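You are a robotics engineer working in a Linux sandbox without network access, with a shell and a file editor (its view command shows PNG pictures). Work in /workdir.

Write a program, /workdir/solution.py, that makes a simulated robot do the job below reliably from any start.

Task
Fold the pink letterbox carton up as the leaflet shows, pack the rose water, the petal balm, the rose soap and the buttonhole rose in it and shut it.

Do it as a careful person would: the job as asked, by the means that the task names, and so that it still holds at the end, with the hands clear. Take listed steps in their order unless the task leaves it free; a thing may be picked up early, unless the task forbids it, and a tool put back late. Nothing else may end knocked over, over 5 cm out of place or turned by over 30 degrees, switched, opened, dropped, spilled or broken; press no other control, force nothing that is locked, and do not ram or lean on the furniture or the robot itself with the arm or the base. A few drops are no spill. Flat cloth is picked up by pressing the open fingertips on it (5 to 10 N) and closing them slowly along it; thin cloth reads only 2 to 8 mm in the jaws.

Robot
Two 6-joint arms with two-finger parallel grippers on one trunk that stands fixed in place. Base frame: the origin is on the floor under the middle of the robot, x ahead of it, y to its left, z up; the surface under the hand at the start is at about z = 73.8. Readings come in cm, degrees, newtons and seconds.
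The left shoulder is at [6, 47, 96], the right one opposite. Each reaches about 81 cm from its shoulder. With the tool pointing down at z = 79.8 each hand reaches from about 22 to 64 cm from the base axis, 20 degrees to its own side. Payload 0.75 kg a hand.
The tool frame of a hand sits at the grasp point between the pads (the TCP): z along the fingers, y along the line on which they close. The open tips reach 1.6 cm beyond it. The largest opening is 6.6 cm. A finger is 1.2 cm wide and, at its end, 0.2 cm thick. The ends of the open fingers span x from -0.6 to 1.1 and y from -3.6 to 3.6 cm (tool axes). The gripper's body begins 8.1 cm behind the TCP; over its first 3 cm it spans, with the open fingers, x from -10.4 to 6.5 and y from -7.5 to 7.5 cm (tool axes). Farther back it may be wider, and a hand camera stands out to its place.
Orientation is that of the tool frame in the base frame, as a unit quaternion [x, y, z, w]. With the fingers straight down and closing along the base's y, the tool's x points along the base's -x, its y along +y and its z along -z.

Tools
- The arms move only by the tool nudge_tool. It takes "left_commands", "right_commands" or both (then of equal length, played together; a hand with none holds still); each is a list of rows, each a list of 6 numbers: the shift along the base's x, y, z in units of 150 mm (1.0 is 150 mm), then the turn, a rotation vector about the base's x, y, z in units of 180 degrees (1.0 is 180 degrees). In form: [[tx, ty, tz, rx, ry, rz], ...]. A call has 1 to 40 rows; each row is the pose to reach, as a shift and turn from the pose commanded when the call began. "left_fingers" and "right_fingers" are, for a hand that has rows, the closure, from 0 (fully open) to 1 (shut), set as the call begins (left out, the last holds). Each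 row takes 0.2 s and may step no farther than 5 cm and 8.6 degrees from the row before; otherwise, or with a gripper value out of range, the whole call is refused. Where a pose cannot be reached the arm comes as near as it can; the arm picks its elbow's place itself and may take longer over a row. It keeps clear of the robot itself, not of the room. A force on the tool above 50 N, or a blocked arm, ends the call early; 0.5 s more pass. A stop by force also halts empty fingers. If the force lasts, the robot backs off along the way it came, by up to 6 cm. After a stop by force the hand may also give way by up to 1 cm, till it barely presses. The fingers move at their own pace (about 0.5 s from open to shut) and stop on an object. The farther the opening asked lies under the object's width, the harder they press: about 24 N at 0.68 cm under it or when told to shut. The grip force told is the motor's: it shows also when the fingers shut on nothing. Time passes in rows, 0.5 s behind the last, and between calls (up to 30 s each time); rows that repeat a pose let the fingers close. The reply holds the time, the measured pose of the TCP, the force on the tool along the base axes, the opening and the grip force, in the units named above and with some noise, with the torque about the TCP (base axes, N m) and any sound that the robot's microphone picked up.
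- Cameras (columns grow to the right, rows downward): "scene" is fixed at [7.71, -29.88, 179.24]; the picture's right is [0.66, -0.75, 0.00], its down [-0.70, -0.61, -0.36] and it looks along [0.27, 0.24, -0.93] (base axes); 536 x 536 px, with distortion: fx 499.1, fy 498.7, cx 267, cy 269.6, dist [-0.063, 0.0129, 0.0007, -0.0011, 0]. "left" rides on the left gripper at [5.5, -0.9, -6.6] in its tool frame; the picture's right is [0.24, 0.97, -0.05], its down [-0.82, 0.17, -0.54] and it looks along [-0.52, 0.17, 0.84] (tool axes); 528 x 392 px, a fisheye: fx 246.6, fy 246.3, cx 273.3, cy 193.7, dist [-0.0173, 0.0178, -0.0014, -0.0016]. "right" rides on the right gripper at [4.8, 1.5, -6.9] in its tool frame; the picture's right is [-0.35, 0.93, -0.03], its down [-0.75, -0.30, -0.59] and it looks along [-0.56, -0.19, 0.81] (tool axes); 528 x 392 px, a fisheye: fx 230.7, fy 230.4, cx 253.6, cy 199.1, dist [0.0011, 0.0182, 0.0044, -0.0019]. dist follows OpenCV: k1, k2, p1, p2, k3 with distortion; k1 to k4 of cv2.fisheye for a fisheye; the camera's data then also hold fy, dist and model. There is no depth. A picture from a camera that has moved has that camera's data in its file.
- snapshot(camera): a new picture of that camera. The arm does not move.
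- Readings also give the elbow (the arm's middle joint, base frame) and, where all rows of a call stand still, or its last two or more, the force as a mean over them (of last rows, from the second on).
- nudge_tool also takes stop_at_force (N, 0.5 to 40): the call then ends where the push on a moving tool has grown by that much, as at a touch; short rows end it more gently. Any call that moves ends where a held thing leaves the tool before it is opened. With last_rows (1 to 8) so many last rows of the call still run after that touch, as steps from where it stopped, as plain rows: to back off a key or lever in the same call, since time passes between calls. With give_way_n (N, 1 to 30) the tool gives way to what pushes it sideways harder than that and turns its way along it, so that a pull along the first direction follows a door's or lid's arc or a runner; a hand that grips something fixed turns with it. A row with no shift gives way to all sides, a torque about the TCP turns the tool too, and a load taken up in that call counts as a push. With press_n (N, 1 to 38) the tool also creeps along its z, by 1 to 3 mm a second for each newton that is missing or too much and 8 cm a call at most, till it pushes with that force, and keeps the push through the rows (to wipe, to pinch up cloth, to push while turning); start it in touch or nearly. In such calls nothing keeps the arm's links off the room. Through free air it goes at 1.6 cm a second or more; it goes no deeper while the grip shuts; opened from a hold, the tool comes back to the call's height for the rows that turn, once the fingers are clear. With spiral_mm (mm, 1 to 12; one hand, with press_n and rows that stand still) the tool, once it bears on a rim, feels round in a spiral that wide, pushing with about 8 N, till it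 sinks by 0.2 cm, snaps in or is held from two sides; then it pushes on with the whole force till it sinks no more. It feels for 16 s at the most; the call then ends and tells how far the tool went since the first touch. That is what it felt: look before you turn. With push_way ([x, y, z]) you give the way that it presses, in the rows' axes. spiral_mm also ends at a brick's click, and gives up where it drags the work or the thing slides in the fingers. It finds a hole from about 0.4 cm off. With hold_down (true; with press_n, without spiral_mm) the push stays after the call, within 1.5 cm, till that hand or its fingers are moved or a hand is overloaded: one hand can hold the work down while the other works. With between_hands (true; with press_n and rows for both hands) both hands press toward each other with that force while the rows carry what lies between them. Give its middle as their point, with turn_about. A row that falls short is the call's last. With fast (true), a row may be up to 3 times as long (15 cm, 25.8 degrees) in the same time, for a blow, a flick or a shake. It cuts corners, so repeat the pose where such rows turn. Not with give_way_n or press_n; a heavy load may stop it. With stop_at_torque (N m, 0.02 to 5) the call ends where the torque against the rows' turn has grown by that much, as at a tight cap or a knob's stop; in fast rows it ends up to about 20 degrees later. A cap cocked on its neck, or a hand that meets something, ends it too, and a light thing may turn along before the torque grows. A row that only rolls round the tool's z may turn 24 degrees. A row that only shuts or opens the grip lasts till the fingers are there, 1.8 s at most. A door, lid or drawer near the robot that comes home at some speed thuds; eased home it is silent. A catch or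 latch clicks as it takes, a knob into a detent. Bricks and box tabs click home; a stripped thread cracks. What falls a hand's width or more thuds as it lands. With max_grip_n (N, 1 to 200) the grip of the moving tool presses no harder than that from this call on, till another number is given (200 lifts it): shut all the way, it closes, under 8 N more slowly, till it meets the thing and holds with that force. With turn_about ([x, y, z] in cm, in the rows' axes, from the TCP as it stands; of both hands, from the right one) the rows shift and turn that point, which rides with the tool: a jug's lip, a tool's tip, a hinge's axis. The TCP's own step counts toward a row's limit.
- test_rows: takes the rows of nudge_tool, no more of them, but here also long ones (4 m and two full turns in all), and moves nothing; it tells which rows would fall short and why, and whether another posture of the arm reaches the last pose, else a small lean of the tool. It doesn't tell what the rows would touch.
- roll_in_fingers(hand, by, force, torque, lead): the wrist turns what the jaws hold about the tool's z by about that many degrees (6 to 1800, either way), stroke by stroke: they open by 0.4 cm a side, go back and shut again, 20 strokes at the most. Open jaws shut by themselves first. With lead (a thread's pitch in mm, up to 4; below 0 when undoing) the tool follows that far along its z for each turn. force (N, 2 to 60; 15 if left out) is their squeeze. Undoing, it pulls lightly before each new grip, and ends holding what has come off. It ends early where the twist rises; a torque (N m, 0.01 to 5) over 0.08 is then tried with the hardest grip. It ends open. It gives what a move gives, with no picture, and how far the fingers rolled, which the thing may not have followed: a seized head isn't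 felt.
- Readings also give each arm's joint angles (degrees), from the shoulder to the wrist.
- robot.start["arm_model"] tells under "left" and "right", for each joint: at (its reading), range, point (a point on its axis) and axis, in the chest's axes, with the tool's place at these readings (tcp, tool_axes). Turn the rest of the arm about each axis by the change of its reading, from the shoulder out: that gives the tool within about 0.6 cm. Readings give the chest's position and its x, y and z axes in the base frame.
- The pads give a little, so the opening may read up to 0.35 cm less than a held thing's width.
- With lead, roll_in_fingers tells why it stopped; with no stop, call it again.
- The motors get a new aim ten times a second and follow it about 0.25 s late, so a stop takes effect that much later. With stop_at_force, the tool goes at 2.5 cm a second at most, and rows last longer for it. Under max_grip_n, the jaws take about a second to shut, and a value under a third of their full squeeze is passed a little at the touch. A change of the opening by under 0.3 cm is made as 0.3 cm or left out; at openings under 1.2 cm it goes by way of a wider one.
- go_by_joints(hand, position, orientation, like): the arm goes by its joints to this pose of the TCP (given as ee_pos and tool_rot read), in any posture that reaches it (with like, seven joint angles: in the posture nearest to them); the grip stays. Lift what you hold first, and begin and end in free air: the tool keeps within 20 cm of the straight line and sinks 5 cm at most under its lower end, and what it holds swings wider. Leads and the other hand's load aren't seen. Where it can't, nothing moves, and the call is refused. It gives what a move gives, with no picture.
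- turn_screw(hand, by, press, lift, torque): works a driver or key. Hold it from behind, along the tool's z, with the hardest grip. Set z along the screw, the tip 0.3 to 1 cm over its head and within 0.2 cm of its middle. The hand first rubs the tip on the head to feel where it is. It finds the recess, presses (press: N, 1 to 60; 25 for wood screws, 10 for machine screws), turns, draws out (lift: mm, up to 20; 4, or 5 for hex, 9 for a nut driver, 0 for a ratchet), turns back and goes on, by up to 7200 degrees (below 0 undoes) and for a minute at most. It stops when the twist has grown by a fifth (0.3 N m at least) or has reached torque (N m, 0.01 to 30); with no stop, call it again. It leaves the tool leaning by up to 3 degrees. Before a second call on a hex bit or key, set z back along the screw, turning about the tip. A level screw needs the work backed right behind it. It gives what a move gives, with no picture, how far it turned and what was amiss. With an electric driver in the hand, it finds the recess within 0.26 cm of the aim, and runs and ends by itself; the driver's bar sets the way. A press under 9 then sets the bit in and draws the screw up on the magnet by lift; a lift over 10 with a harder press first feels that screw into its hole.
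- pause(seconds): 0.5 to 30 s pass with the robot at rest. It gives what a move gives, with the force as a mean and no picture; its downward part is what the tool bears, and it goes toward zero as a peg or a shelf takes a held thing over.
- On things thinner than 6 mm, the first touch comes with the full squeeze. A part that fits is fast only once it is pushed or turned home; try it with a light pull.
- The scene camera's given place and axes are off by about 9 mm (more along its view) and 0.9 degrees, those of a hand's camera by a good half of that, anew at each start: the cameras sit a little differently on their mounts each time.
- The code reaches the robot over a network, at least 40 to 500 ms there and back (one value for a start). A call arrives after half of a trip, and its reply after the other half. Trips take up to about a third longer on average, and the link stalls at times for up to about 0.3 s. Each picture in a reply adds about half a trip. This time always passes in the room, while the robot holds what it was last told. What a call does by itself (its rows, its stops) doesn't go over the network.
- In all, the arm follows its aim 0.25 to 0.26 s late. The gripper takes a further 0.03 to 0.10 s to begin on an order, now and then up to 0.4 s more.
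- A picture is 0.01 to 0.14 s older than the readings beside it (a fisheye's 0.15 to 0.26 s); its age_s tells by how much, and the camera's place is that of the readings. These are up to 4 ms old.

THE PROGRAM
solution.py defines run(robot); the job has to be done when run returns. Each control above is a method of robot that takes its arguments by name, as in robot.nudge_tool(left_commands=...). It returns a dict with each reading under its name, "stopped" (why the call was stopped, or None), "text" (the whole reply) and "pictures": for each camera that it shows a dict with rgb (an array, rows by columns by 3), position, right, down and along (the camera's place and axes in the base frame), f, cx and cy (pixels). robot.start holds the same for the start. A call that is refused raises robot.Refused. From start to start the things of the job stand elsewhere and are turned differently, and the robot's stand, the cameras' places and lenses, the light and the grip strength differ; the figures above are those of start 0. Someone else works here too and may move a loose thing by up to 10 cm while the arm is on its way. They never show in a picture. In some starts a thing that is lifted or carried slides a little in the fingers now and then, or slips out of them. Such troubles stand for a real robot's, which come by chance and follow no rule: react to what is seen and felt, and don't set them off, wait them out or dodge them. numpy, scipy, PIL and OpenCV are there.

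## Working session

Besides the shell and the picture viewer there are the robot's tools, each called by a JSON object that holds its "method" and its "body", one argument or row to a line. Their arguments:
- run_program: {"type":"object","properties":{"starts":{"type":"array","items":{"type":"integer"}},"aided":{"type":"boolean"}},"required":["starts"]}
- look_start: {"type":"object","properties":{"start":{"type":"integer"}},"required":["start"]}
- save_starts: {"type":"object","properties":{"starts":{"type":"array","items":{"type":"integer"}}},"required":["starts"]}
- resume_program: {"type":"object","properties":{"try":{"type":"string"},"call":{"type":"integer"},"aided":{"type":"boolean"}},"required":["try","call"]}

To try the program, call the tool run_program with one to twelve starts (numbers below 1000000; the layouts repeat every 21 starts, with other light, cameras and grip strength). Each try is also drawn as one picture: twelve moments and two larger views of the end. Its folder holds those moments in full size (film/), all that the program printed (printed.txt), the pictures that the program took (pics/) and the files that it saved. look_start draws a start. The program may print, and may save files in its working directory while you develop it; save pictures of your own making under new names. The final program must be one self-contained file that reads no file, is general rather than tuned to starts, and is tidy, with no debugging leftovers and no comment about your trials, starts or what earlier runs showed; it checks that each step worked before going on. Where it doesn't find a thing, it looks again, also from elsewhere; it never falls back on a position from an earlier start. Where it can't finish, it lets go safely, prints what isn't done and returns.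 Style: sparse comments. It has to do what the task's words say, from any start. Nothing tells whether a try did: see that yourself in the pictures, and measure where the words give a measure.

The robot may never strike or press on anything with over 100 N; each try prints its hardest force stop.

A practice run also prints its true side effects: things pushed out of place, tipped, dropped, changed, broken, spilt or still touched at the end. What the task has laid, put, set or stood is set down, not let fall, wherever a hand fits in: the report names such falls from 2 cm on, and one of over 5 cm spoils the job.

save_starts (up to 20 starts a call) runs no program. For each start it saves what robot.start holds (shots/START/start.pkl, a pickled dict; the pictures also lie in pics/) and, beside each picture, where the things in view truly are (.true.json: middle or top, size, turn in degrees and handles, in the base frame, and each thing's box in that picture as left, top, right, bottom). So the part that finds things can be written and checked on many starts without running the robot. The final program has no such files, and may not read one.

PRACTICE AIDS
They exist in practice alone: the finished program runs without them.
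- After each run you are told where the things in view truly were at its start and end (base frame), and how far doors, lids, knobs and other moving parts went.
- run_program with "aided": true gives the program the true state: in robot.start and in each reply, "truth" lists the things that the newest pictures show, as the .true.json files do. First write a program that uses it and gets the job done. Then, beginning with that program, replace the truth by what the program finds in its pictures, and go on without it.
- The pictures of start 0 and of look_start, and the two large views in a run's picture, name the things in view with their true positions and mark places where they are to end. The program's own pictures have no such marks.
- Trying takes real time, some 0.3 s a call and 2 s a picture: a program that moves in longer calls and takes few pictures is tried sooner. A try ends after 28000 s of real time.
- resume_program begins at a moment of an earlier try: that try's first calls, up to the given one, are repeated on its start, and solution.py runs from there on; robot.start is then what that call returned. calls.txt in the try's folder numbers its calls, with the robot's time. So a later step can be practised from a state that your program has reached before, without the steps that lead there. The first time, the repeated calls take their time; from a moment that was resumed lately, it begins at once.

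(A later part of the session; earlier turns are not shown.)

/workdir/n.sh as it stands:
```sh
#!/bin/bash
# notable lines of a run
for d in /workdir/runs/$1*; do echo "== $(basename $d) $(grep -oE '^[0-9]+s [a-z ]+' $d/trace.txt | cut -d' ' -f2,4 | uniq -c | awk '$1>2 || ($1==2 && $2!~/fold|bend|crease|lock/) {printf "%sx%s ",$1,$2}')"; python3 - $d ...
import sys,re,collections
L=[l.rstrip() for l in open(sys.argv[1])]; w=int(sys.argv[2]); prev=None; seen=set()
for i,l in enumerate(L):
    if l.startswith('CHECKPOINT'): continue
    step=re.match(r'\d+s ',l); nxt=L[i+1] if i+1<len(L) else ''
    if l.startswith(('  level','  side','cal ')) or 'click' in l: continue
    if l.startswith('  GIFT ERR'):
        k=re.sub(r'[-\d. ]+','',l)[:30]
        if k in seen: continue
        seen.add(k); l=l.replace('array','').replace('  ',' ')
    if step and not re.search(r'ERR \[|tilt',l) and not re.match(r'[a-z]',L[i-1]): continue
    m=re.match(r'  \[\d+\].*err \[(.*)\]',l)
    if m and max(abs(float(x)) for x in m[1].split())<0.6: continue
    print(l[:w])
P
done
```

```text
truly, at the start (base frame, cm): pink letterbox carton middle [36.4, -15.2, 73.6], turned 149.0 degrees; rose water middle [44.1, 21.2, 74.7], turned -162.0 degrees; pink letterbox carton inside top [36.4, -15.4, 73.8], turned 149.0 degrees; petal balm middle [32.8, 20.6, 74.7], turned -156.0 degrees; rose soap middle [23.6, -54.5, 74.6], turned -84.0 degrees; buttonhole rose middle [48.1, -55.6, 76.1], turned -109.0 degrees; pink letterbox carton left back ear middle [41.8, -31.0, 73.6], turned to 0.0 degrees (shut 90.0, open 0.0); pink letterbox carton left lid wing middle [35.4, -39.7, 73.6], turned to 0.0 degrees (shut 90.0, open 0.0); pink letterbox carton back wall middle [30.8, -24.5, 73.6], turned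 to -0.0 degrees (shut 90.0, open 0.0); pink letterbox carton lid middle [25.5, -33.3, 73.6], turned to -0.0 degrees (shut 90.0, open 0.0); pink letterbox carton right front ear middle [31.1, 0.6, 73.6], turned to -0.0 degrees (shut 90.0, open 0.0); pink letterbox carton right side middle [25.5, -8.6, 73.6], turned to 0.0 degrees (shut 90.0, open 0.0); pink letterbox carton left side middle [47.4, -21.9, 73.6], turned to 0.0 degrees (shut 90.0, open 0.0); pink letterbox carton lid flap middle [20.4, -41.7, 73.6], turned to 0.0 degrees (shut 90.0, open 0.0); pink letterbox carton front wall middle [42.1, -6.0, 73.6], turned to -0.0 degrees (shut 90.0, open 0.0); pink letterbox carton wall top middle [43.6, -3.4, 73.6], turned to -0.0 degrees (shut 90.0, open 0.0)
truly, at the end (base frame, cm): pink letterbox carton wall top middle [43.8, 8.4, 78.9], turned to 91.4 degrees (shut 90.0, open 0.0); pink letterbox carton front wall middle [43.9, 8.7, 76.3], turned to 89.5 degrees (shut 90.0, open 0.0); pink letterbox carton lid flap middle [43.7, 7.6, 76.6], turned to 87.1 degrees (shut 90.0, open 0.0); pink letterbox carton inner wall middle [43.8, 8.0, 76.3], turned to 87.8 degrees (shut 90.0, open 0.0); pink letterbox carton back wall middle [41.4, -7.6, 76.3], turned to 87.8 degrees (shut 90.0, open 0.0); pink letterbox carton lid middle [42.5, -0.1, 78.9], turned to 92.7 degrees (shut 90.0, open 0.0); pink letterbox carton left side middle [52.7, -0.9, 76.3], turned to 89.6 degrees (shut 90.0, open 0.0); pink letterbox carton right lid wing middle [33.3, 1.6, 76.8], turned to 97.9 degrees (shut 90.0, open 0.0); pink letterbox carton right side middle [32.6, 2.1, 76.3], turned to 89.7 degrees (shut 90.0, open 0.0); leaflet middle [71.6, -22.6, 86.7], turned -108.0 degrees
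truly, parts that move: pink letterbox carton left back ear turns from 90 (shut) to 0 (open) degrees: 0 at the start, -65.1 to 155.7 on the way, 89.4 at the end; pink letterbox carton left lid wing turns from 90 (shut) to 0 (open) degrees: 0 at the start, 0 to 172 on the way, 99.2 at the end; pink letterbox carton back wall turns from 90 (shut) to 0 (open) degrees: -0 at the start, -0.2 to 90.2 on the way, 87.8 at the end; pink letterbox carton lid turns from 90 (shut) to 0 (open) degrees: -0 at the start, -0.1 to 92.7 on the way, 92.7 at the end; pink letterbox carton right front ear turns from 90 (shut) to 0 (open) degrees: -0 at the start, -66.8 to 147 on the way, 89.6 at the end; pink letterbox carton right side turns from 90 (shut) to 0 (open) degrees: 0 at the start, 0 to 159.3 on the way, 89.7 at the end; pink letterbox carton left side turns from 90 (shut) to 0 (open) degrees: 0 at the start, 0 to 156.8 on the way, 89.6 at the end; pink letterbox carton lid flap turns from 90 (shut) to 0 (open) degrees: 0 at the start, -18.1 to 121.6 on the way, 87.1 at the end
The carton is folded, packed and shut.

start 1034: the program ran to its end; ended at 1216 s after 451 calls; force stops 0; side effects: none; picture: runs/103_start1034/film.png
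truly, at the start (base frame, cm): pink letterbox carton middle [46.7, 16.4, 75.1], turned -176.0 degrees; rose water middle [43.8, 45.6, 76.3], turned -16.0 degrees; pink letterbox carton inside top [46.7, 16.2, 75.2], turned -176.0 degrees; petal balm middle [42.4, -26.8, 76.2], turned 101.0 degrees; rose soap middle [34.4, 42.5, 76.1], turned -104.0 degrees; buttonhole rose middle [68.0, -11.1, 77.6], turned -90.0 degrees; pink letterbox carton inner wall middle [45.5, 33.1, 75.1], turned to -0.0 degrees (shut 90.0, open 0.0); pink letterbox carton right lid wing middle [36.5, -5.8, 75.1], turned to 0.0 degrees (shut 90.0, open 0.0); pink letterbox carton wall top middle [45.7, 30.2, 75.1], turned to -0.0 degrees (shut 90.0, open 0.0); pink letterbox carton right back ear middle [34.7, 4.8, 75.1], turned to 0.0 degrees (shut 90.0, open 0.0); pink letterbox carton front wall middle [45.9, 27.2, 75.1], turned to -0.0 degrees (shut 90.0, open 0.0); pink letterbox carton lid middle [48.2, -4.7, 75.1], turned to 0.0 degrees (shut 90.0, open 0.0); pink letterbox carton right front ear middle [33.1, 26.2, 75.1], turned to -0.0 degrees (shut 90.0, open 0.0); pink letterbox carton back wall middle [47.4, 5.6, 75.1], turned to -0.0 degrees (shut 90.0, open 0.0); pink letterbox carton lid flap middle [48.9, -14.5, 75.1], turned to 0.0 degrees (shut 90.0, open 0.0); pink letterbox carton left front ear middle [58.7, 28.1, 75.1], turned to -0.0 degrees (shut 90.0, open 0.0)
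truly, at the end (base frame, cm): pink letterbox carton middle [43.2, -0.8, 75.1], turned 170.0 degrees; pink letterbox carton wall top middle [44.5, 6.9, 80.4], turned to 90.1 degrees (shut 90.0, open 0.0); pink letterbox carton front wall middle [44.6, 7.3, 77.8], turned to 89.5 degrees (shut 90.0, open 0.0); pink letterbox carton lid flap middle [44.4, 6.1, 78.1], turned to 87.2 degrees (shut 90.0, open 0.0); pink letterbox carton inner wall middle [44.5, 6.6, 77.8], turned to 89.2 degrees (shut 90.0, open 0.0); pink letterbox carton lid middle [43.1, -1.5, 80.4], turned to 92.6 degrees (shut 90.0, open 0.0); pink letterbox carton back wall middle [41.8, -9.0, 77.8], turned to 87.7 degrees (shut 90.0, open 0.0); pink letterbox carton right lid wing middle [33.7, 0.5, 78.3], turned to 95.4 degrees (shut 90.0, open 0.0); pink letterbox carton left side middle [53.2, -2.6, 77.8], turned to 89.5 degrees (shut 90.0, open 0.0); pink letterbox carton right side middle [33.2, 0.9, 77.8], turned to 89.7 degrees (shut 90.0, open 0.0); leaflet middle [82.5, 18.4, 88.2], turned -96.0 degrees
truly, parts that move: pink letterbox carton inner wall turns from 90 (shut) to 0 (open) degrees: -0 at the start, -0 to 113.4 on the way, 89.2 at the end; pink letterbox carton right lid wing turns from 90 (shut) to 0 (open) degrees: 0 at the start, 0 to 165.5 on the way, 95.4 at the end; pink letterbox carton wall top turns from 90 (shut) to 0 (open) degrees: -0 at the start, -0 to 98.4 on the way, 90.1 at the end; pink letterbox carton right back ear turns from 90 (shut) to 0 (open) degrees: 0 at the start, -74 to 153.5 on the way, 89.5 at the end; pink letterbox carton front wall turns from 90 (shut) to 0 (open) degrees: -0 at the start, -0 to 90.5 on the way, 89.5 at the end; pink letterbox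 carton lid turns from 90 (shut) to 0 (open) degrees: 0 at the start, -0.1 to 92.6 on the way, 92.6 at the end; pink letterbox carton right front ear turns from 90 (shut) to 0 (open) degrees: -0 at the start, -68.1 to 149.6 on the way, 89.6 at the end; pink letterbox carton back wall turns from 90 (shut) to 0 (open) degrees: -0 at the start, -0.3 to 90.5 on the way, 87.7 at the end
The carton is folded, packed and shut.

start 1035: the program ran to its end; ended at 1024 s after 447 calls; force stops 1, the hardest at 56 N; side effects: none; picture: runs/103_start1035/film.png
truly, at the start (base frame, cm): pink letterbox carton middle [43.1, -16.2, 75.0], turned -5.0 degrees; rose water middle [67.7, 18.5, 76.1], turned 51.0 degrees; pink letterbox carton inside top [43.1, -16.1, 75.1], turned -5.0 degrees; petal balm middle [27.4, -35.7, 76.1], turned -78.0 degrees; rose soap middle [33.7, 18.3, 75.9], turned -154.0 degrees; buttonhole rose middle [40.9, -50.9, 77.4], turned -90.0 degrees; pink letterbox carton left lid wing middle [33.4, 6.3, 75.0], turned to 0.0 degrees (shut 90.0, open 0.0); pink letterbox carton lid middle [45.1, 4.8, 75.0], turned to 0.0 degrees (shut 90.0, open 0.0); pink letterbox carton left back ear middle [31.3, -4.3, 75.0], turned to 0.0 degrees (shut 90.0, open 0.0); pink letterbox carton lid flap middle [46.0, 14.6, 75.0], turned to 0.0 degrees (shut 90.0, open 0.0); pink letterbox carton back wall middle [44.1, -5.4, 75.0], turned to -0.0 degrees (shut 90.0, open 0.0); pink letterbox carton left side middle [30.3, -15.0, 75.0], turned to 0.0 degrees (shut 90.0, open 0.0); pink letterbox carton right lid wing middle [56.8, 4.0, 75.0], turned to 0.0 degrees (shut 90.0, open 0.0); pink letterbox carton right back ear middle [56.8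, -6.7, 75.0], turned to 0.0 degrees (shut 90.0, open 0.0); pink letterbox carton inner wall middle [41.5, -32.9, 75.0], turned to -0.0 degrees (shut 90.0, open 0.0); pink letterbox carton wall top middle [41.7, -30.0, 75.0], turned to -0.0 degrees (shut 90.0, open 0.0)
truly, at the end (base frame, cm): pink letterbox carton wall top middle [43.7, -8.4, 80.3], turned to 92.2 degrees (shut 90.0, open 0.0); pink letterbox carton front wall middle [43.8, -8.8, 77.7], turned to 89.5 degrees (shut 90.0, open 0.0); pink letterbox carton lid flap middle [43.6, -7.6, 78.1], turned to 87.5 degrees (shut 90.0, open 0.0); pink letterbox carton inner wall middle [43.6, -8.1, 77.7], turned to 87.0 degrees (shut 90.0, open 0.0); pink letterbox carton lid middle [42.3, 0.0, 80.3], turned to 92.2 degrees (shut 90.0, open 0.0); pink letterbox carton back wall middle [41.0, 7.5, 77.7], turned to 87.6 degrees (shut 90.0, open 0.0); pink letterbox carton left lid wing middle [32.9, -1.9, 78.3], turned to 93.9 degrees (shut 90.0, open 0.0); pink letterbox carton right side middle [52.4, 1.0, 77.7], turned to 89.7 degrees (shut 90.0, open 0.0); pink letterbox carton left side middle [32.4, -2.4, 77.7], turned to 89.7 degrees (shut 90.0, open 0.0); leaflet middle [70.6, -25.4, 88.1], turned -102.0 degrees
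truly, parts that move: pink letterbox carton left lid wing turns from 90 (shut) to 0 (open) degrees: 0 at the start, 0 to 164 on the way, 93.9 at the end; pink letterbox carton lid turns from 90 (shut) to 0 (open) degrees: 0 at the start, -0.1 to 92.2 on the way, 92.2 at the end; pink letterbox carton left back ear turns from 90 (shut) to 0 (open) degrees: 0 at the start, -73.3 to 155 on the way, 89.4 at the end; pink letterbox carton lid flap turns from 90 (shut) to 0 (open) degrees: 0 at the start, -17.8 to 121.2 on the way, 87.5 at the end; pink letterbox carton back wall turns from 90 (shut) to 0 (open) degrees: -0 at the start, -0.2 to 90.5 on the way, 87.6 at the end; pink letterbox carton left side turns from 90 (shut) to 0 (open) degrees: 0 at the start, 0 to 159.4 on the way, 89.7 at the end; pink letterbox carton right lid wing turns from 90 (shut) to 0 (open) degrees: 0 at the start, -0.3 to 167 on the way, 96.4 at the end; pink letterbox carton right back ear turns from 90 (shut) to 0 (open) degrees: 0 at the start, -66.9 to 156.9 on the way, 90 at the end
The carton is folded, packed and shut.

start 1036: the program ran to its end; ended at 1066 s after 412 calls; force stops 0; side effects: none; picture: runs/103_start1036/film.png
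truly, at the start (base frame, cm): pink letterbox carton middle [40.9, -14.8, 74.7], turned -11.0 degrees; rose water middle [56.3, 27.9, 75.8], turned 93.0 degrees; pink letterbox carton inside top [40.9, -14.6, 74.8], turned -11.0 degrees; petal balm middle [33.7, 30.3, 75.8], turned 159.0 degrees; rose soap middle [31.6, -52.2, 75.7], turned -176.0 degrees; buttonhole rose middle [54.8, -52.4, 77.1], turned -68.0 degrees; pink letterbox carton left lid wing middle [33.4, 8.5, 74.7], turned to 0.0 degrees (shut 90.0, open 0.0); pink letterbox carton left back ear middle [30.3, -1.8, 74.7], turned to 0.0 degrees (shut 90.0, open 0.0); pink letterbox carton lid middle [44.8, 6.0, 74.7], turned to 0.0 degrees (shut 90.0, open 0.0); pink letterbox carton front wall middle [38.9, -25.4, 74.7], turned to -0.0 degrees (shut 90.0, open 0.0); pink letterbox carton back wall middle [42.9, -4.1, 74.7], turned to -0.0 degrees (shut 90.0, open 0.0); pink letterbox carton wall top middle [38.4, -28.4, 74.7], turned to -0.0 degrees (shut 90.0, open 0.0); pink letterbox carton inner wall middle [37.8, -31.2, 74.7], turned to -0.0 degrees (shut 90.0, open 0.0); pink letterbox carton left front ear middle [26.3, -23.0, 74.7], turned to -0.0 degrees (shut 90.0, open 0.0); pink letterbox carton lid flap middle [46.7, 15.7, 74.7], turned to 0.0 degrees (shut 90.0, open 0.0); pink letterbox carton left side middle [28.3, -12.4, 74.7], turned to 0.0 degrees (shut 90.0, open 0.0)
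truly, at the end (base frame, cm): pink letterbox carton wall top middle [43.8, -7.6, 80.0], turned to 91.8 degrees (shut 90.0, open 0.0); pink letterbox carton front wall middle [43.9, -8.0, 77.4], turned to 89.5 degrees (shut 90.0, open 0.0); pink letterbox carton lid flap middle [43.7, -6.8, 77.9], turned to 87.6 degrees (shut 90.0, open 0.0); pink letterbox carton inner wall middle [43.8, -7.3, 77.4], turned to 87.5 degrees (shut 90.0, open 0.0); pink letterbox carton back wall middle [41.2, 8.3, 77.4], turned to 87.6 degrees (shut 90.0, open 0.0); pink letterbox carton lid middle [42.4, 0.8, 80.0], turned to 92.0 degrees (shut 90.0, open 0.0); pink letterbox carton left lid wing middle [32.9, -1.1, 78.0], turned to 88.3 degrees (shut 90.0, open 0.0); pink letterbox carton right side middle [52.6, 1.8, 77.4], turned to 90.3 degrees (shut 90.0, open 0.0); pink letterbox carton left side middle [32.5, -1.6, 77.4], turned to 89.7 degrees (shut 90.0, open 0.0); leaflet middle [75.0, -20.1, 87.8], turned -101.0 degrees
truly, parts that move: pink letterbox carton left lid wing turns from 90 (shut) to 0 (open) degrees: 0 at the start, -0.1 to 153.7 on the way, 88.3 at the end; pink letterbox carton left back ear turns from 90 (shut) to 0 (open) degrees: 0 at the start, -73.1 to 156.5 on the way, 89.4 at the end; pink letterbox carton lid turns from 90 (shut) to 0 (open) degrees: 0 at the start, -0.1 to 92 on the way, 92 at the end; pink letterbox carton front wall turns from 90 (shut) to 0 (open) degrees: -0 at the start, -0 to 90.5 on the way, 89.5 at the end; pink letterbox carton back wall turns from 90 (shut) to 0 (open) degrees: -0 at the start, -0 to 90.4 on the way, 87.6 at the end; pink letterbox carton wall top turns from 90 (shut) to 0 (open) degrees: -0 at the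 start, -0 to 98.3 on the way, 91.8 at the end; pink letterbox carton inner wall turns from 90 (shut) to 0 (open) degrees: -0 at the start, -0 to 103.5 on the way, 87.5 at the end; pink letterbox carton left front ear turns from 90 (shut) to 0 (open) degrees: -0 at the start, -66.1 to 151.4 on the way, 89.6 at the end
The carton is folded, packed and shut.

start 1040: the program ran to its end; ended at 932 s after 390 calls; force stops 0; side effects: none; picture: runs/103_start1040/film.png
truly, at the start (base frame, cm): pink letterbox carton middle [48.3, 3.3, 73.9], turned 172.0 degrees; rose water middle [35.0, -34.6, 75.2], turned -162.0 degrees; pink letterbox carton inside top [48.3, 3.2, 74.1], turned 172.0 degrees; petal balm middle [73.7, 35.0, 75.1], turned -141.0 degrees; rose soap middle [44.8, 36.8, 75.0], turned 4.0 degrees; buttonhole rose middle [56.3, -36.1, 75.4], turned 105.0 degrees; pink letterbox carton right lid wing middle [33.8, -16.3, 73.9], turned to 0.0 degrees (shut 90.0, open 0.0); pink letterbox carton lid middle [45.4, -17.6, 73.9], turned to 0.0 degrees (shut 90.0, open 0.0); pink letterbox carton right back ear middle [34.2, -5.6, 73.9], turned to 0.0 degrees (shut 90.0, open 0.0); pink letterbox carton back wall middle [46.8, -7.4, 73.9], turned to -0.0 degrees (shut 90.0, open 0.0); pink letterbox carton lid flap middle [44.1, -27.4, 73.9], turned to 0.0 degrees (shut 90.0, open 0.0); pink letterbox carton left lid wing middle [57.0, -19.5, 73.9], turned to 0.0 degrees (shut 90.0, open 0.0); pink letterbox carton right side middle [35.6, 5.1, 73.9], turned to 0.0 degrees (shut 90.0, open 0.0); pink letterbox carton left back ear middle [59.5, -9.1, 73.9], turned to 0.0 degrees (shut 90.0, open 0.0); pink letterbox carton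 right front ear middle [37.1, 15.7, 73.9], turned to -0.0 degrees (shut 90.0, open 0.0); pink letterbox carton left side middle [61.0, 1.6, 73.9], turned to 0.0 degrees (shut 90.0, open 0.0)
truly, at the end (base frame, cm): pink letterbox carton middle [43.1, 0.6, 73.9], turned 172.0 degrees; pink letterbox carton wall top middle [44.2, 8.3, 79.2], turned to 90.6 degrees (shut 90.0, open 0.0); pink letterbox carton front wall middle [44.3, 8.7, 76.6], turned to 89.5 degrees (shut 90.0, open 0.0); pink letterbox carton lid flap middle [44.1, 7.5, 77.0], turned to 87.1 degrees (shut 90.0, open 0.0); pink letterbox carton inner wall middle [44.2, 8.0, 76.6], turned to 88.6 degrees (shut 90.0, open 0.0); pink letterbox carton back wall middle [41.8, -7.6, 76.6], turned to 87.6 degrees (shut 90.0, open 0.0); pink letterbox carton lid middle [43.0, -0.1, 79.2], turned to 92.6 degrees (shut 90.0, open 0.0); pink letterbox carton left side middle [53.1, -0.9, 76.6], turned to 89.6 degrees (shut 90.0, open 0.0); pink letterbox carton right lid wing middle [33.5, 1.6, 77.2], turned to 93.2 degrees (shut 90.0, open 0.0); pink letterbox carton right side middle [33.0, 2.1, 76.6], turned to 89.6 degrees (shut 90.0, open 0.0); leaflet middle [76.2, 5.5, 87.1], turned -94.0 degrees
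truly, parts that move: pink letterbox carton right lid wing turns from 90 (shut) to 0 (open) degrees: 0 at the start, -0.3 to 162.1 on the way, 93.2 at the end; pink letterbox carton lid turns from 90 (shut) to 0 (open) degrees: 0 at the start, -0.2 to 92.6 on the way, 92.6 at the end; pink letterbox carton right back ear turns from 90 (shut) to 0 (open) degrees: 0 at the start, -71.1 to 159.8 on the way, 89.5 at the end; pink letterbox carton back wall turns from 90 (shut) to 0 (open) degrees: -0 at the start, -0.1 to 90.5 on the way, 87.6 at the end; pink letterbox carton lid flap turns from 90 (shut) to 0 (open) degrees: 0 at the start, -18.8 to 121.8 on the way, 87.1 at the end; pink letterbox carton left lid wing turns from 90 (shut) to 0 (open) degrees: 0 at the start, 0 to 165.6 on the way, 95.5 at the end; pink letterbox carton right side turns from 90 (shut) to 0 (open) degrees: 0 at the start, 0 to 158.7 on the way, 89.6 at the end; pink letterbox carton left back ear turns from 90 (shut) to 0 (open) degrees: 0 at the start, -65.4 to 155.1 on the way, 89.4 at the end
The carton is folded, packed and shut.

start 1045: the program ran to its end; ended at 1045 s after 417 calls; force stops 0; side effects: none; picture: runs/103_start1045/film.png
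truly, at the start (base frame, cm): pink letterbox carton middle [42.0, 2.1, 73.4], turned 180.0 degrees; rose water middle [38.4, -44.6, 74.7], turned -83.0 degrees; pink letterbox carton inside top [42.0, 2.0, 73.6], turned 180.0 degrees; petal balm middle [34.3, 27.0, 74.5], turned 179.0 degrees; rose soap middle [64.8, 32.3, 74.4], turned -94.0 degrees; buttonhole rose middle [55.3, -29.5, 76.2], turned -62.0 degrees; pink letterbox carton front wall middle [42.1, 13.0, 73.4], turned to -0.0 degrees (shut 90.0, open 0.0); pink letterbox carton wall top middle [42.1, 16.0, 73.4], turned to -0.0 degrees (shut 90.0, open 0.0); pink letterbox carton inner wall middle [42.1, 18.9, 73.4], turned to -0.0 degrees (shut 90.0, open 0.0); pink letterbox carton lid middle [41.9, -19.0, 73.4], turned to 0.0 degrees (shut 90.0, open 0.0); pink letterbox carton right front ear middle [29.3, 13.0, 73.4], turned to -0.0 degrees (shut 90.0, open 0.0); pink letterbox carton right lid wing middle [30.2, -19.3, 73.4], turned to 0.0 degrees (shut 90.0, open 0.0); pink letterbox carton lid flap middle [41.9, -28.8, 73.4], turned to 0.0 degrees (shut 90.0, open 0.0); pink letterbox carton right side middle [29.2, 2.2, 73.4], turned to 0.0 degrees (shut 90.0, open 0.0); pink letterbox carton back wall middle [42.0, -8.7, 73.4], turned to -0.0 degrees (shut 90.0, open 0.0); pink letterbox carton left front ear middle [54.9, 12.8, 73.4], turned to -0.0 degrees (shut 90.0, open 0.0)
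truly, at the end (base frame, cm): pink letterbox carton middle [42.8, 0.6, 73.4], turned 172.0 degrees; pink letterbox carton wall top middle [43.9, 8.4, 78.7], turned to 92.3 degrees (shut 90.0, open 0.0); pink letterbox carton front wall middle [43.9, 8.7, 76.1], turned to 89.5 degrees (shut 90.0, open 0.0); pink letterbox carton lid flap middle [43.8, 7.6, 76.5], turned to 87.2 degrees (shut 90.0, open 0.0); pink letterbox carton inner wall middle [43.8, 8.0, 76.1], turned to 87.0 degrees (shut 90.0, open 0.0); pink letterbox carton back wall middle [41.6, -7.5, 76.1], turned to 87.7 degrees (shut 90.0, open 0.0); pink letterbox carton lid middle [42.7, -0.1, 78.7], turned to 92.6 degrees (shut 90.0, open 0.0); pink letterbox carton right lid wing middle [33.4, 1.6, 76.7], turned to 97.0 degrees (shut 90.0, open 0.0); pink letterbox carton left side middle [52.8, -0.8, 76.1], turned to 89.7 degrees (shut 90.0, open 0.0); pink letterbox carton right side middle [32.7, 2.1, 76.1], turned to 89.7 degrees (shut 90.0, open 0.0); leaflet middle [76.4, -1.0, 86.6], turned -85.0 degrees
truly, parts that move: pink letterbox carton front wall turns from 90 (shut) to 0 (open) degrees: -0 at the start, -0 to 90.5 on the way, 89.5 at the end; pink letterbox carton wall top turns from 90 (shut) to 0 (open) degrees: -0 at the start, -0 to 97.4 on the way, 92.3 at the end; pink letterbox carton inner wall turns from 90 (shut) to 0 (open) degrees: -0 at the start, -0 to 104.3 on the way, 87 at the end; pink letterbox carton lid turns from 90 (shut) to 0 (open) degrees: 0 at the start, -0.1 to 92.6 on the way, 92.6 at the end; pink letterbox carton right front ear turns from 90 (shut) to 0 (open) degrees: -0 at the start, -67.4 to 148.4 on the way, 89.6 at the end; pink letterbox carton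 right lid wing turns from 90 (shut) to 0 (open) degrees: 0 at the start, 0 to 168.5 on the way, 97 at the end; pink letterbox carton lid flap turns from 90 (shut) to 0 (open) degrees: 0 at the start, -18.5 to 121.9 on the way, 87.2 at the end; pink letterbox carton right side turns from 90 (shut) to 0 (open) degrees: 0 at the start, 0 to 159.7 on the way, 89.7 at the end
The carton is folded, packed and shut.

start 1048: the program ran to its end; ended at 1095 s after 414 calls; force stops 0; side effects: none; picture: runs/103_start1048/film.png
truly, at the start (base frame, cm): pink letterbox carton middle [43.4, 4.3, 75.0], turned -179.0 degrees; rose water middle [39.2, 34.5, 76.1], turned -153.0 degrees; pink letterbox carton inside top [43.4, 4.2, 75.2], turned -179.0 degrees; petal balm middle [51.4, 27.4, 76.2], turned 138.0 degrees; rose soap middle [37.3, -31.0, 76.1], turned -1.0 degrees; buttonhole rose middle [49.1, -33.3, 77.6], turned -67.0 degrees; pink letterbox carton right back ear middle [30.8, -6.7, 75.0], turned to 0.0 degrees (shut 90.0, open 0.0); pink letterbox carton right lid wing middle [32.0, -17.3, 75.0], turned to 0.0 degrees (shut 90.0, open 0.0); pink letterbox carton right front ear middle [30.4, 14.8, 75.0], turned to -0.0 degrees (shut 90.0, open 0.0); pink letterbox carton back wall middle [43.6, -6.5, 75.0], turned to -0.0 degrees (shut 90.0, open 0.0); pink letterbox carton lid middle [43.8, -16.8, 75.0], turned to 0.0 degrees (shut 90.0, open 0.0); pink letterbox carton front wall middle [43.2, 15.2, 75.0], turned to -0.0 degrees (shut 90.0, open 0.0); pink letterbox carton wall top middle [43.1, 18.2, 75.0], turned to -0.0 degrees (shut 90.0, open 0.0); pink letterbox carton right side middle [30.5, 4.1, 75.0], turned to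 0.0 degrees (shut 90.0, open 0.0); pink letterbox carton inner wall middle [43.0, 21.1, 75.0], turned to -0.0 degrees (shut 90.0, open 0.0); pink letterbox carton lid flap middle [43.9, -26.6, 75.0], turned to 0.0 degrees (shut 90.0, open 0.0)
truly, at the end (base frame, cm): pink letterbox carton wall top middle [43.9, 8.4, 80.3], turned to 91.9 degrees (shut 90.0, open 0.0); pink letterbox carton lid flap middle [43.8, 7.6, 78.4], turned to 88.3 degrees (shut 90.0, open 0.0); pink letterbox carton front wall middle [43.9, 8.7, 77.7], turned to 89.5 degrees (shut 90.0, open 0.0); pink letterbox carton inner wall middle [43.8, 8.0, 77.7], turned to 87.3 degrees (shut 90.0, open 0.0); pink letterbox carton back wall middle [41.9, -7.6, 77.7], turned to 87.6 degrees (shut 90.0, open 0.0); pink letterbox carton lid middle [42.8, -0.1, 80.5], turned to 91.3 degrees (shut 90.0, open 0.0); pink letterbox carton right back ear middle [34.8, -6.2, 77.7], turned to 90.6 degrees (shut 90.0, open 0.0); pink letterbox carton right lid wing middle [33.4, 1.4, 78.4], turned to 94.7 degrees (shut 90.0, open 0.0); pink letterbox carton left side middle [53.0, -0.7, 77.7], turned to 89.7 degrees (shut 90.0, open 0.0); pink letterbox carton right side middle [32.8, 1.9, 77.7], turned to 89.7 degrees (shut 90.0, open 0.0); leaflet middle [75.0, 6.7, 88.2], turned -92.0 degrees
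truly, parts that move: pink letterbox carton right back ear turns from 90 (shut) to 0 (open) degrees: 0 at the start, -74.1 to 160.9 on the way, 90.6 at the end; pink letterbox carton right lid wing turns from 90 (shut) to 0 (open) degrees: 0 at the start, 0 to 164.2 on the way, 94.7 at the end; pink letterbox carton right front ear turns from 90 (shut) to 0 (open) degrees: -0 at the start, -67.7 to 149 on the way, 89.6 at the end; pink letterbox carton back wall turns from 90 (shut) to 0 (open) degrees: -0 at the start, -0.1 to 90.5 on the way, 87.6 at the end; pink letterbox carton lid turns from 90 (shut) to 0 (open) degrees: 0 at the start, -0.1 to 91.3 on the way, 91.3 at the end; pink letterbox carton front wall turns from 90 (shut) to 0 (open) degrees: -0 at the start, -0 to 90.5 on the way, 89.5 at the end; pink letterbox carton wall top turns from 90 (shut) to 0 (open) degrees: -0 at the start, -0 to 98.3 on the way, 91.9 at the end; pink letterbox carton right side turns from 90 (shut) to 0 (open) degrees: 0 at the start, 0 to 159.6 on the way, 89.7 at the end
The carton is folded, packed and shut.

start 1049: the program ran to its end; ended at 1096 s after 426 calls; force stops 0; side effects: none; picture: runs/103_start1049/film.png
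truly, at the start (base frame, cm): pink letterbox carton middle [47.3, 12.8, 74.9], turned 165.0 degrees; rose water middle [49.1, -46.4, 76.0], turned -88.0 degrees; pink letterbox carton inside top [47.3, 12.7, 75.0], turned 165.0 degrees; petal balm middle [41.4, 43.8, 76.0], turned 107.0 degrees; rose soap middle [33.9, 29.5, 75.9], turned 63.0 degrees; buttonhole rose middle [57.3, -35.6, 76.6], turned 78.0 degrees; pink letterbox carton right side middle [34.9, 16.1, 74.9], turned to 0.0 degrees (shut 90.0, open 0.0); pink letterbox carton right front ear middle [37.7, 26.5, 74.9], turned to -0.0 degrees (shut 90.0, open 0.0); pink letterbox carton front wall middle [50.1, 23.3, 74.9], turned to -0.0 degrees (shut 90.0, open 0.0); pink letterbox carton right back ear middle [32.2, 5.7, 74.9], turned to 0.0 degrees (shut 90.0, open 0.0); pink letterbox carton wall top middle [50.9, 26.2, 74.9], turned to -0.0 degrees (shut 90.0, open 0.0); pink letterbox carton inner wall middle [51.6, 29.0, 74.9], turned to -0.0 degrees (shut 90.0, open 0.0); pink letterbox carton right lid wing middle [30.5, -4.9, 74.9], turned to 0.0 degrees (shut 90.0, open 0.0); pink letterbox carton back wall middle [44.6, 2.4, 74.9], turned to -0.0 degrees (shut 90.0, open 0.0); pink letterbox carton lid flap middle [39.4, -17.1, 74.9], turned to 0.0 degrees (shut 90.0, open 0.0); pink letterbox carton lid middle [41.9, -7.6, 74.9], turned to 0.0 degrees (shut 90.0, open 0.0)
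truly, at the end (base frame, cm): pink letterbox carton middle [42.5, -0.3, 74.9], turned 172.0 degrees; pink letterbox carton wall top middle [43.6, 7.5, 80.2], turned to 92.0 degrees (shut 90.0, open 0.0); pink letterbox carton lid flap middle [43.4, 6.7, 78.2], turned to 88.1 degrees (shut 90.0, open 0.0); pink letterbox carton front wall middle [43.6, 7.8, 77.6], turned to 89.5 degrees (shut 90.0, open 0.0); pink letterbox carton inner wall middle [43.5, 7.1, 77.6], turned to 87.2 degrees (shut 90.0, open 0.0); pink letterbox carton back wall middle [41.3, -8.5, 77.6], turned to 87.7 degrees (shut 90.0, open 0.0); pink letterbox carton lid middle [42.4, -1.0, 80.3], turned to 91.5 degrees (shut 90.0, open 0.0); pink letterbox carton right lid wing middle [33.0, 0.7, 78.3], turned to 96.3 degrees (shut 90.0, open 0.0); pink letterbox carton left side middle [52.6, -1.7, 77.6], turned to 89.7 degrees (shut 90.0, open 0.0); pink letterbox carton right side middle [32.4, 1.1, 77.6], turned to 89.7 degrees (shut 90.0, open 0.0); leaflet middle [75.9, 4.5, 88.0], turned -89.0 degrees
truly, parts that move: pink letterbox carton right side turns from 90 (shut) to 0 (open) degrees: 0 at the start, 0 to 159.5 on the way, 89.7 at the end; pink letterbox carton right front ear turns from 90 (shut) to 0 (open) degrees: -0 at the start, -67.1 to 148.3 on the way, 89.6 at the end; pink letterbox carton front wall turns from 90 (shut) to 0 (open) degrees: -0 at the start, -0 to 90.5 on the way, 89.5 at the end; pink letterbox carton right back ear turns from 90 (shut) to 0 (open) degrees: 0 at the start, -73.8 to 165.1 on the way, 95 at the end; pink letterbox carton wall top turns from 90 (shut) to 0 (open) degrees: -0 at the start, -0 to 97.7 on the way, 92 at the end; pink letterbox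 carton inner wall turns from 90 (shut) to 0 (open) degrees: -0 at the start, -0 to 104.5 on the way, 87.2 at the end; pink letterbox carton right lid wing turns from 90 (shut) to 0 (open) degrees: 0 at the start, 0 to 167.1 on the way, 96.3 at the end; pink letterbox carton back wall turns from 90 (shut) to 0 (open) degrees: -0 at the start, -0.5 to 90.5 on the way, 87.7 at the end
The carton is folded, packed and shut.

start 1026: the program ran to its end; ended at 1110 s after 419 calls; force stops 0; side effects: none; picture: runs/103_start1026/film.png
truly, at the start (base frame, cm): pink letterbox carton middle [43.1, 5.2, 73.4], turned 168.0 degrees; rose water middle [54.3, 25.4, 74.4], turned -127.0 degrees; pink letterbox carton inside top [43.1, 5.0, 73.5], turned 168.0 degrees; petal balm middle [46.7, 34.1, 74.5], turned -74.0 degrees; rose soap middle [41.2, -40.8, 74.4], turned 105.0 degrees; buttonhole rose middle [53.7, -44.0, 75.4], turned -76.0 degrees; pink letterbox carton right front ear middle [32.8, 18.3, 73.4], turned to -0.0 degrees (shut 90.0, open 0.0); pink letterbox carton wall top middle [45.9, 18.7, 73.4], turned to -0.0 degrees (shut 90.0, open 0.0); pink letterbox carton front wall middle [45.3, 15.8, 73.4], turned to -0.0 degrees (shut 90.0, open 0.0); pink letterbox carton inner wall middle [46.5, 21.6, 73.4], turned to -0.0 degrees (shut 90.0, open 0.0); pink letterbox carton right side middle [30.6, 7.8, 73.4], turned to 0.0 degrees (shut 90.0, open 0.0); pink letterbox carton right lid wing middle [27.2, -13.4, 73.4], turned to 0.0 degrees (shut 90.0, open 0.0); pink letterbox carton lid middle [38.8, -15.5, 73.4], turned to -0.0 degrees (shut 90.0, open 0.0); pink letterbox carton back wall middle [40.9, -5.4, 73.4], turned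 to -0.0 degrees (shut 90.0, open 0.0); pink letterbox carton right back ear middle [28.4, -2.7, 73.4], turned to 0.0 degrees (shut 90.0, open 0.0); pink letterbox carton lid flap middle [36.8, -25.1, 73.4], turned to 0.0 degrees (shut 90.0, open 0.0)
truly, at the end (base frame, cm): pink letterbox carton wall top middle [44.2, 7.7, 78.7], turned to 91.6 degrees (shut 90.0, open 0.0); pink letterbox carton front wall middle [44.3, 8.0, 76.0], turned to 89.5 degrees (shut 90.0, open 0.0); pink letterbox carton lid flap middle [44.1, 6.9, 76.3], turned to 87.1 degrees (shut 90.0, open 0.0); pink letterbox carton inner wall middle [44.2, 7.3, 76.0], turned to 87.6 degrees (shut 90.0, open 0.0); pink letterbox carton back wall middle [42.0, -8.2, 76.0], turned to 87.8 degrees (shut 90.0, open 0.0); pink letterbox carton lid middle [43.1, -0.7, 78.6], turned to 92.7 degrees (shut 90.0, open 0.0); pink letterbox carton right lid wing middle [33.7, 0.9, 76.5], turned to 94.4 degrees (shut 90.0, open 0.0); pink letterbox carton left side middle [53.2, -1.5, 76.0], turned to 89.6 degrees (shut 90.0, open 0.0); pink letterbox carton right side middle [33.1, 1.3, 76.0], turned to 89.6 degrees (shut 90.0, open 0.0); leaflet middle [75.7, 3.2, 86.5], turned -94.0 degrees
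truly, parts that move: pink letterbox carton right front ear turns from 90 (shut) to 0 (open) degrees: -0 at the start, -68.4 to 148.1 on the way, 89.6 at the end; pink letterbox carton wall top turns from 90 (shut) to 0 (open) degrees: -0 at the start, -0 to 96.5 on the way, 91.6 at the end; pink letterbox carton front wall turns from 90 (shut) to 0 (open) degrees: -0 at the start, -0 to 90.5 on the way, 89.5 at the end; pink letterbox carton inner wall turns from 90 (shut) to 0 (open) degrees: -0 at the start, -0 to 104.6 on the way, 87.6 at the end; pink letterbox carton right side turns from 90 (shut) to 0 (open) degrees: 0 at the start, 0 to 159.8 on the way, 89.6 at the end; pink letterbox carton right lid wing turns from 90 (shut) to 0 (open) degrees: 0 at the start, 0 to 163.8 on the way, 94.4 at the end; pink letterbox carton lid turns from 90 (shut) to 0 (open) degrees: -0 at the start, -0.1 to 92.7 on the way, 92.7 at the end; pink letterbox carton back wall turns from 90 (shut) to 0 (open) degrees: -0 at the start, -0.2 to 90.5 on the way, 87.8 at the end
The carton is folded, packed and shut.
```

```bash
cd /workdir; ./n.sh 103 170; cd dev; export OMP_NUM_THREADS=1 OPENBLAS_NUM_THREADS=1
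```

```text
== 103_start1018 3xslide 4x 
  [51] water at [41.  27.1] 32
  [67]  soap at [63.2 21.7] 12
  !! 206 {'stopped in row 2 (left hand)': 'the held thing left the tool; the commanded pose is now the measured one'}
  [327] water at [33.8 32.2] 32
  [341]  balm at [ 29.6 -38.9] 0
  LIMIT 353 right reach 59.5 lo [   4.  -25.   33.  -22.   81. -109.] hi [ 61.  51. 113.   1.  91.   6.]
  [357]  soap at [53.9 32.2] 12
  [374]  rose at [ 51.7 -40.4] 16
  inside {'ater': [5.6, -1.3], 'rose': [-0.6, 3.8], 'soap': [-5.2, -2.4], 'balm': [0.5, -2.1]}
  !! 407 {'stopped in row 29 (right hand)': 'the force on the tool passed its limit at 68 N (the readings are from after the stop); the commanded pose is now t
  WHY 407 stopped in row 29 (right hand): the force on the tool passed its limit at 68 N (the readings are from after th
push the back wall up: stopped in row 29 (right hand): the force on the tool passed its limit at 68 N (the readings are from after the stop); the commanded pose is now th
1007s push the back  [419] [42.6  0.5] y171 back=42 lid=36 a0.45
shut the lid: the lid does not come down
1037s  [437] [43.7  1.6] y173 back=66 lid=45 flap=69 a0.38
The carton is folded, packed and shut.
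== 103_start1026 2x 
  [51] water at [54.8 26.2] 52
  [65]  balm at [46.7 34. ] 0
  [210]  soap at [ 41.3 -40.7] 104
  [326] water at [55.7 32.2] 148
  [340]  balm at [45.8 35.8] 0
  [353]  soap at [ 54.2 -34.1] 108
  [364]  rose at [ 53.9 -43.4] 352
  inside {'ater': [5.5, -1.1], 'rose': [-0.5, 4.2], 'soap': [-5.2, -2.7], 'balm': [0.5, -1.9]}
The carton is folded, packed and shut.
== 103_start1029 3xslide 2x 
  [52]  soap at [45.5 25.6] 44
  [68]  balm at [57.5 19.9] 0
  [225]  rose at [ 46.8 -42.4] 320
  [342] water at [ 25.7 -57.2] 136
  [356]  balm at [52.1 30.4] 0
  [371]  soap at [33.8 30.4] 84
  [387]  rose at [ 42. -46.] 316
  inside {'ater': [-5.0, -1.6], 'rose': [1.2, 3.8], 'soap': [5.1, -2.0], 'balm': [-0.5, -1.4]}
The carton is folded, packed and shut.
== 103_start1030 4xslide 2x 
  [51]  rose at [ 59.  -15.8] 28
  [62]  balm at [ 35.9 -21.8] 0
  !! 210 {'stopped in row 3 (left hand)': 'the held thing left the tool; the commanded pose is now the measured one'}
  [232]  balm at [ 44.  -34.1] 0
  [349] water at [32.6 52.3] 176
  [366]  balm at [ 64.1 -20.3] 0
  LIMIT 381 right reach 59.4 lo [   5.  -25.   34.  -21.   78. -107.] hi [ 61.  50. 112.   2.  90.   8.]
  [384]  soap at [40.1 61.6] 36
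  [400]  rose at [ 56.5 -31.7] 36
  inside {'ater': [5.6, -1.4], 'rose': [-1.5, 3.9], 'soap': [-4.9, -2.4], 'balm': [1.0, -1.5]}
The carton is folded, packed and shut.
== 103_start1032 3xslide 2x 
  [51] water at [44.6 21.7] 20
  [65]  balm at [32.6 20.8] 0
  !! 204 {'stopped in row 3 (left hand)': 'the held thing left the tool; the commanded pose is now the measured one'}
  [324] water at [32.  30.4] 20
  [337]  balm at [41.6 36.4] 0
pack: the jaws shut to 0.0 cm
  inside {'ater': [5.6, -1.7]}
  [351]  balm at [35.9 42.7] 0
  [368]  soap at [ 23.9 -54.2] 96
  [375]  soap at [ 31.4 -58.1] 108
  [378]  soap at [ 31.4 -58.1] 108
  [390]  rose at [ 48.5 -55.2] 340
  inside {'ater': [5.6, -1.7], 'rose': [-0.9, 4.2], 'soap': [-5.1, -2.7], 'balm': [0.5, -1.8]}
The carton is folded, packed and shut.
== 103_start1034 2x 
  [53]  rose at [ 67.5 -10.4] 0
  [61]  balm at [ 42.2 -26.6] 0
  [76]  rose at [ 61.  -23.3] 16
  !! 196 {'stopped in row 2 (left hand)': 'the held thing left the tool; the commanded pose is now the measured one'}
  [339] water at [42.2 46.3] 164
  [354]  balm at [ 52.1 -36.2] 0
  LIMIT 366 right reach 59.5 lo [   6.  -25.   33.  -26.   79. -111.] hi [ 62.  51. 112.  -3.  89.   4.]
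  [369]  soap NOT SEEN
pack: the rose soap is not where it seemed
  inside {'balm': [0.8, -1.8]}
  [382]  soap at [33.8 43. ] 76
  LIMIT 394 left reach 59.6 lo [ -40.  -25.   32.  -22.   74. -120.] hi [ -5.  53. 113.  -1.  88.  -5.]
  [396]  rose at [ 60.1 -25.9] 56
  inside {'ater': [4.8, -0.5], 'rose': [-0.6, 4.2], 'soap': [-5.2, -2.2], 'balm': [0.5, -1.8]}
The carton is folded, packed and shut.
== 103_start1035 2x 
  [51]  soap at [33.2 18.4] 28
  !! 171 {'stopped in row 3 (right hand)': 'the held thing left the tool; the commanded pose is now the measured one'}
  [197]  soap at [34.4 32.2] 28
  [318] water at [67.1 18.1] 52
  [326] water at [56.5 29. ] 40
  [330] water at [56.5 29. ] 40
  [346]  balm at [ 27.5 -35.3] 0
  !! 347 {'stopped in row 7 (right hand)': 'the force on the tool passed its limit at 56 N (the readings are from after the stop); the commanded pose is now th
  WHY 347 stopped in row 7 (right hand): the force on the tool passed its limit at 56 N (the readings are from after the
pack: stopped in row 7 (right hand): the force on the tool passed its limit at 56 N (the readings are from after the stop); the commanded pose is now the measured one
  inside {'ater': [5.7, 2.2]}
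  [362]  balm at [ 25.7 -29.9] 0
  [379]  soap at [31.7 38.2] 72
  [393]  rose at [ 41.1 -50.1] 356
  inside {'ater': [5.7, 2.1], 'rose': [-0.7, -3.4], 'soap': [-4.9, 2.8], 'balm': [0.8, 2.4]}
The carton is folded, packed and shut.
== 103_start1036 2x 
  [51] water at [56.6 26.5] 96
  [64]  balm at [33.8 30.1] 0
  [200]  balm at [40.7 34.3] 0
  [315] water at [54.5 32.2] 136
  [328]  balm at [48.2 42.1] 0
  [342]  soap at [ 31.1 -52.4] 4
  [354]  rose at [ 54.6 -52.5] 20
  inside {'ater': [5.5, 1.6], 'rose': [-0.6, -3.1], 'soap': [-5.1, 3.4], 'balm': [0.8, 2.4]}
The carton is folded, packed and shut.
== 103_start1040 2x 
  [172] water at [ 35.6 -34.4] 20
  [289] water at [ 33.8 -41.9] 148
  [306]  balm at [73.4 35.2] 0
  [319]  soap at [44.3 37. ] 4
  [335]  rose at [ 55.7 -35.5] 20
  inside {'ater': [-5.5, -0.3], 'rose': [0.2, 4.6], 'soap': [5.3, -1.4], 'balm': [-0.8, -1.4]}
The carton is folded, packed and shut.
== 103_start1045 2x 
  [51]  rose at [ 55.1 -29.5] 28
  [65]  balm at [34.1 26.8] 0
  !! 185 {'stopped in row 2 (left hand)': 'the held thing left the tool; the commanded pose is now the measured one'}
  !! 186 {'stopped in row 1 (left hand)': 'the held thing left the tool; the commanded pose is now the measured one'}
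  [307] water at [ 38. -44.] 96
  [324]  balm at [32.  30.4] 0
  [336]  soap at [64.7 32.2] 84
  [344]  soap at [55.4 31.6] 84
  [361]  rose at [ 52.3 -35.6] 24
  inside {'ater': [5.2, -1.1], 'rose': [-0.9, 4.2], 'soap': [-4.9, -2.3], 'balm': [0.5, -1.9]}
The carton is folded, packed and shut.
== 103_start1048 2x 
  [51]  soap at [ 37.1 -31.4] 0
  [66]  balm at [51.5 27.1] 0
  [81]  rose at [ 49.  -33.5] 24
  [317] water at [40.1 34.6] 28
  [332]  balm at [56.  31.9] 0
  [345]  soap at [ 29.9 -36.5] 176
  [359]  rose at [ 56.1 -34.2] 20
  inside {'ater': [5.3, -1.8], 'rose': [-0.5, 3.7], 'soap': [-5.2, -2.6], 'balm': [0.4, -1.9]}
The carton is folded, packed and shut.
== 103_start1049 5xslide 2x 
  [52]  soap at [33.8 30.1] 64
  [331] water at [ 49.7 -45.2] 92
  [347]  balm at [41.3 44.2] 0
  [361]  soap at [31.4 31.9] 64
  [373]  rose at [ 57.5 -34.4] 8
  inside {'ater': [-5.4, -1.4], 'rose': [0.7, 4.1], 'soap': [5.3, -1.8], 'balm': [-0.8, -1.7]}
The carton is folded, packed and shut.
```

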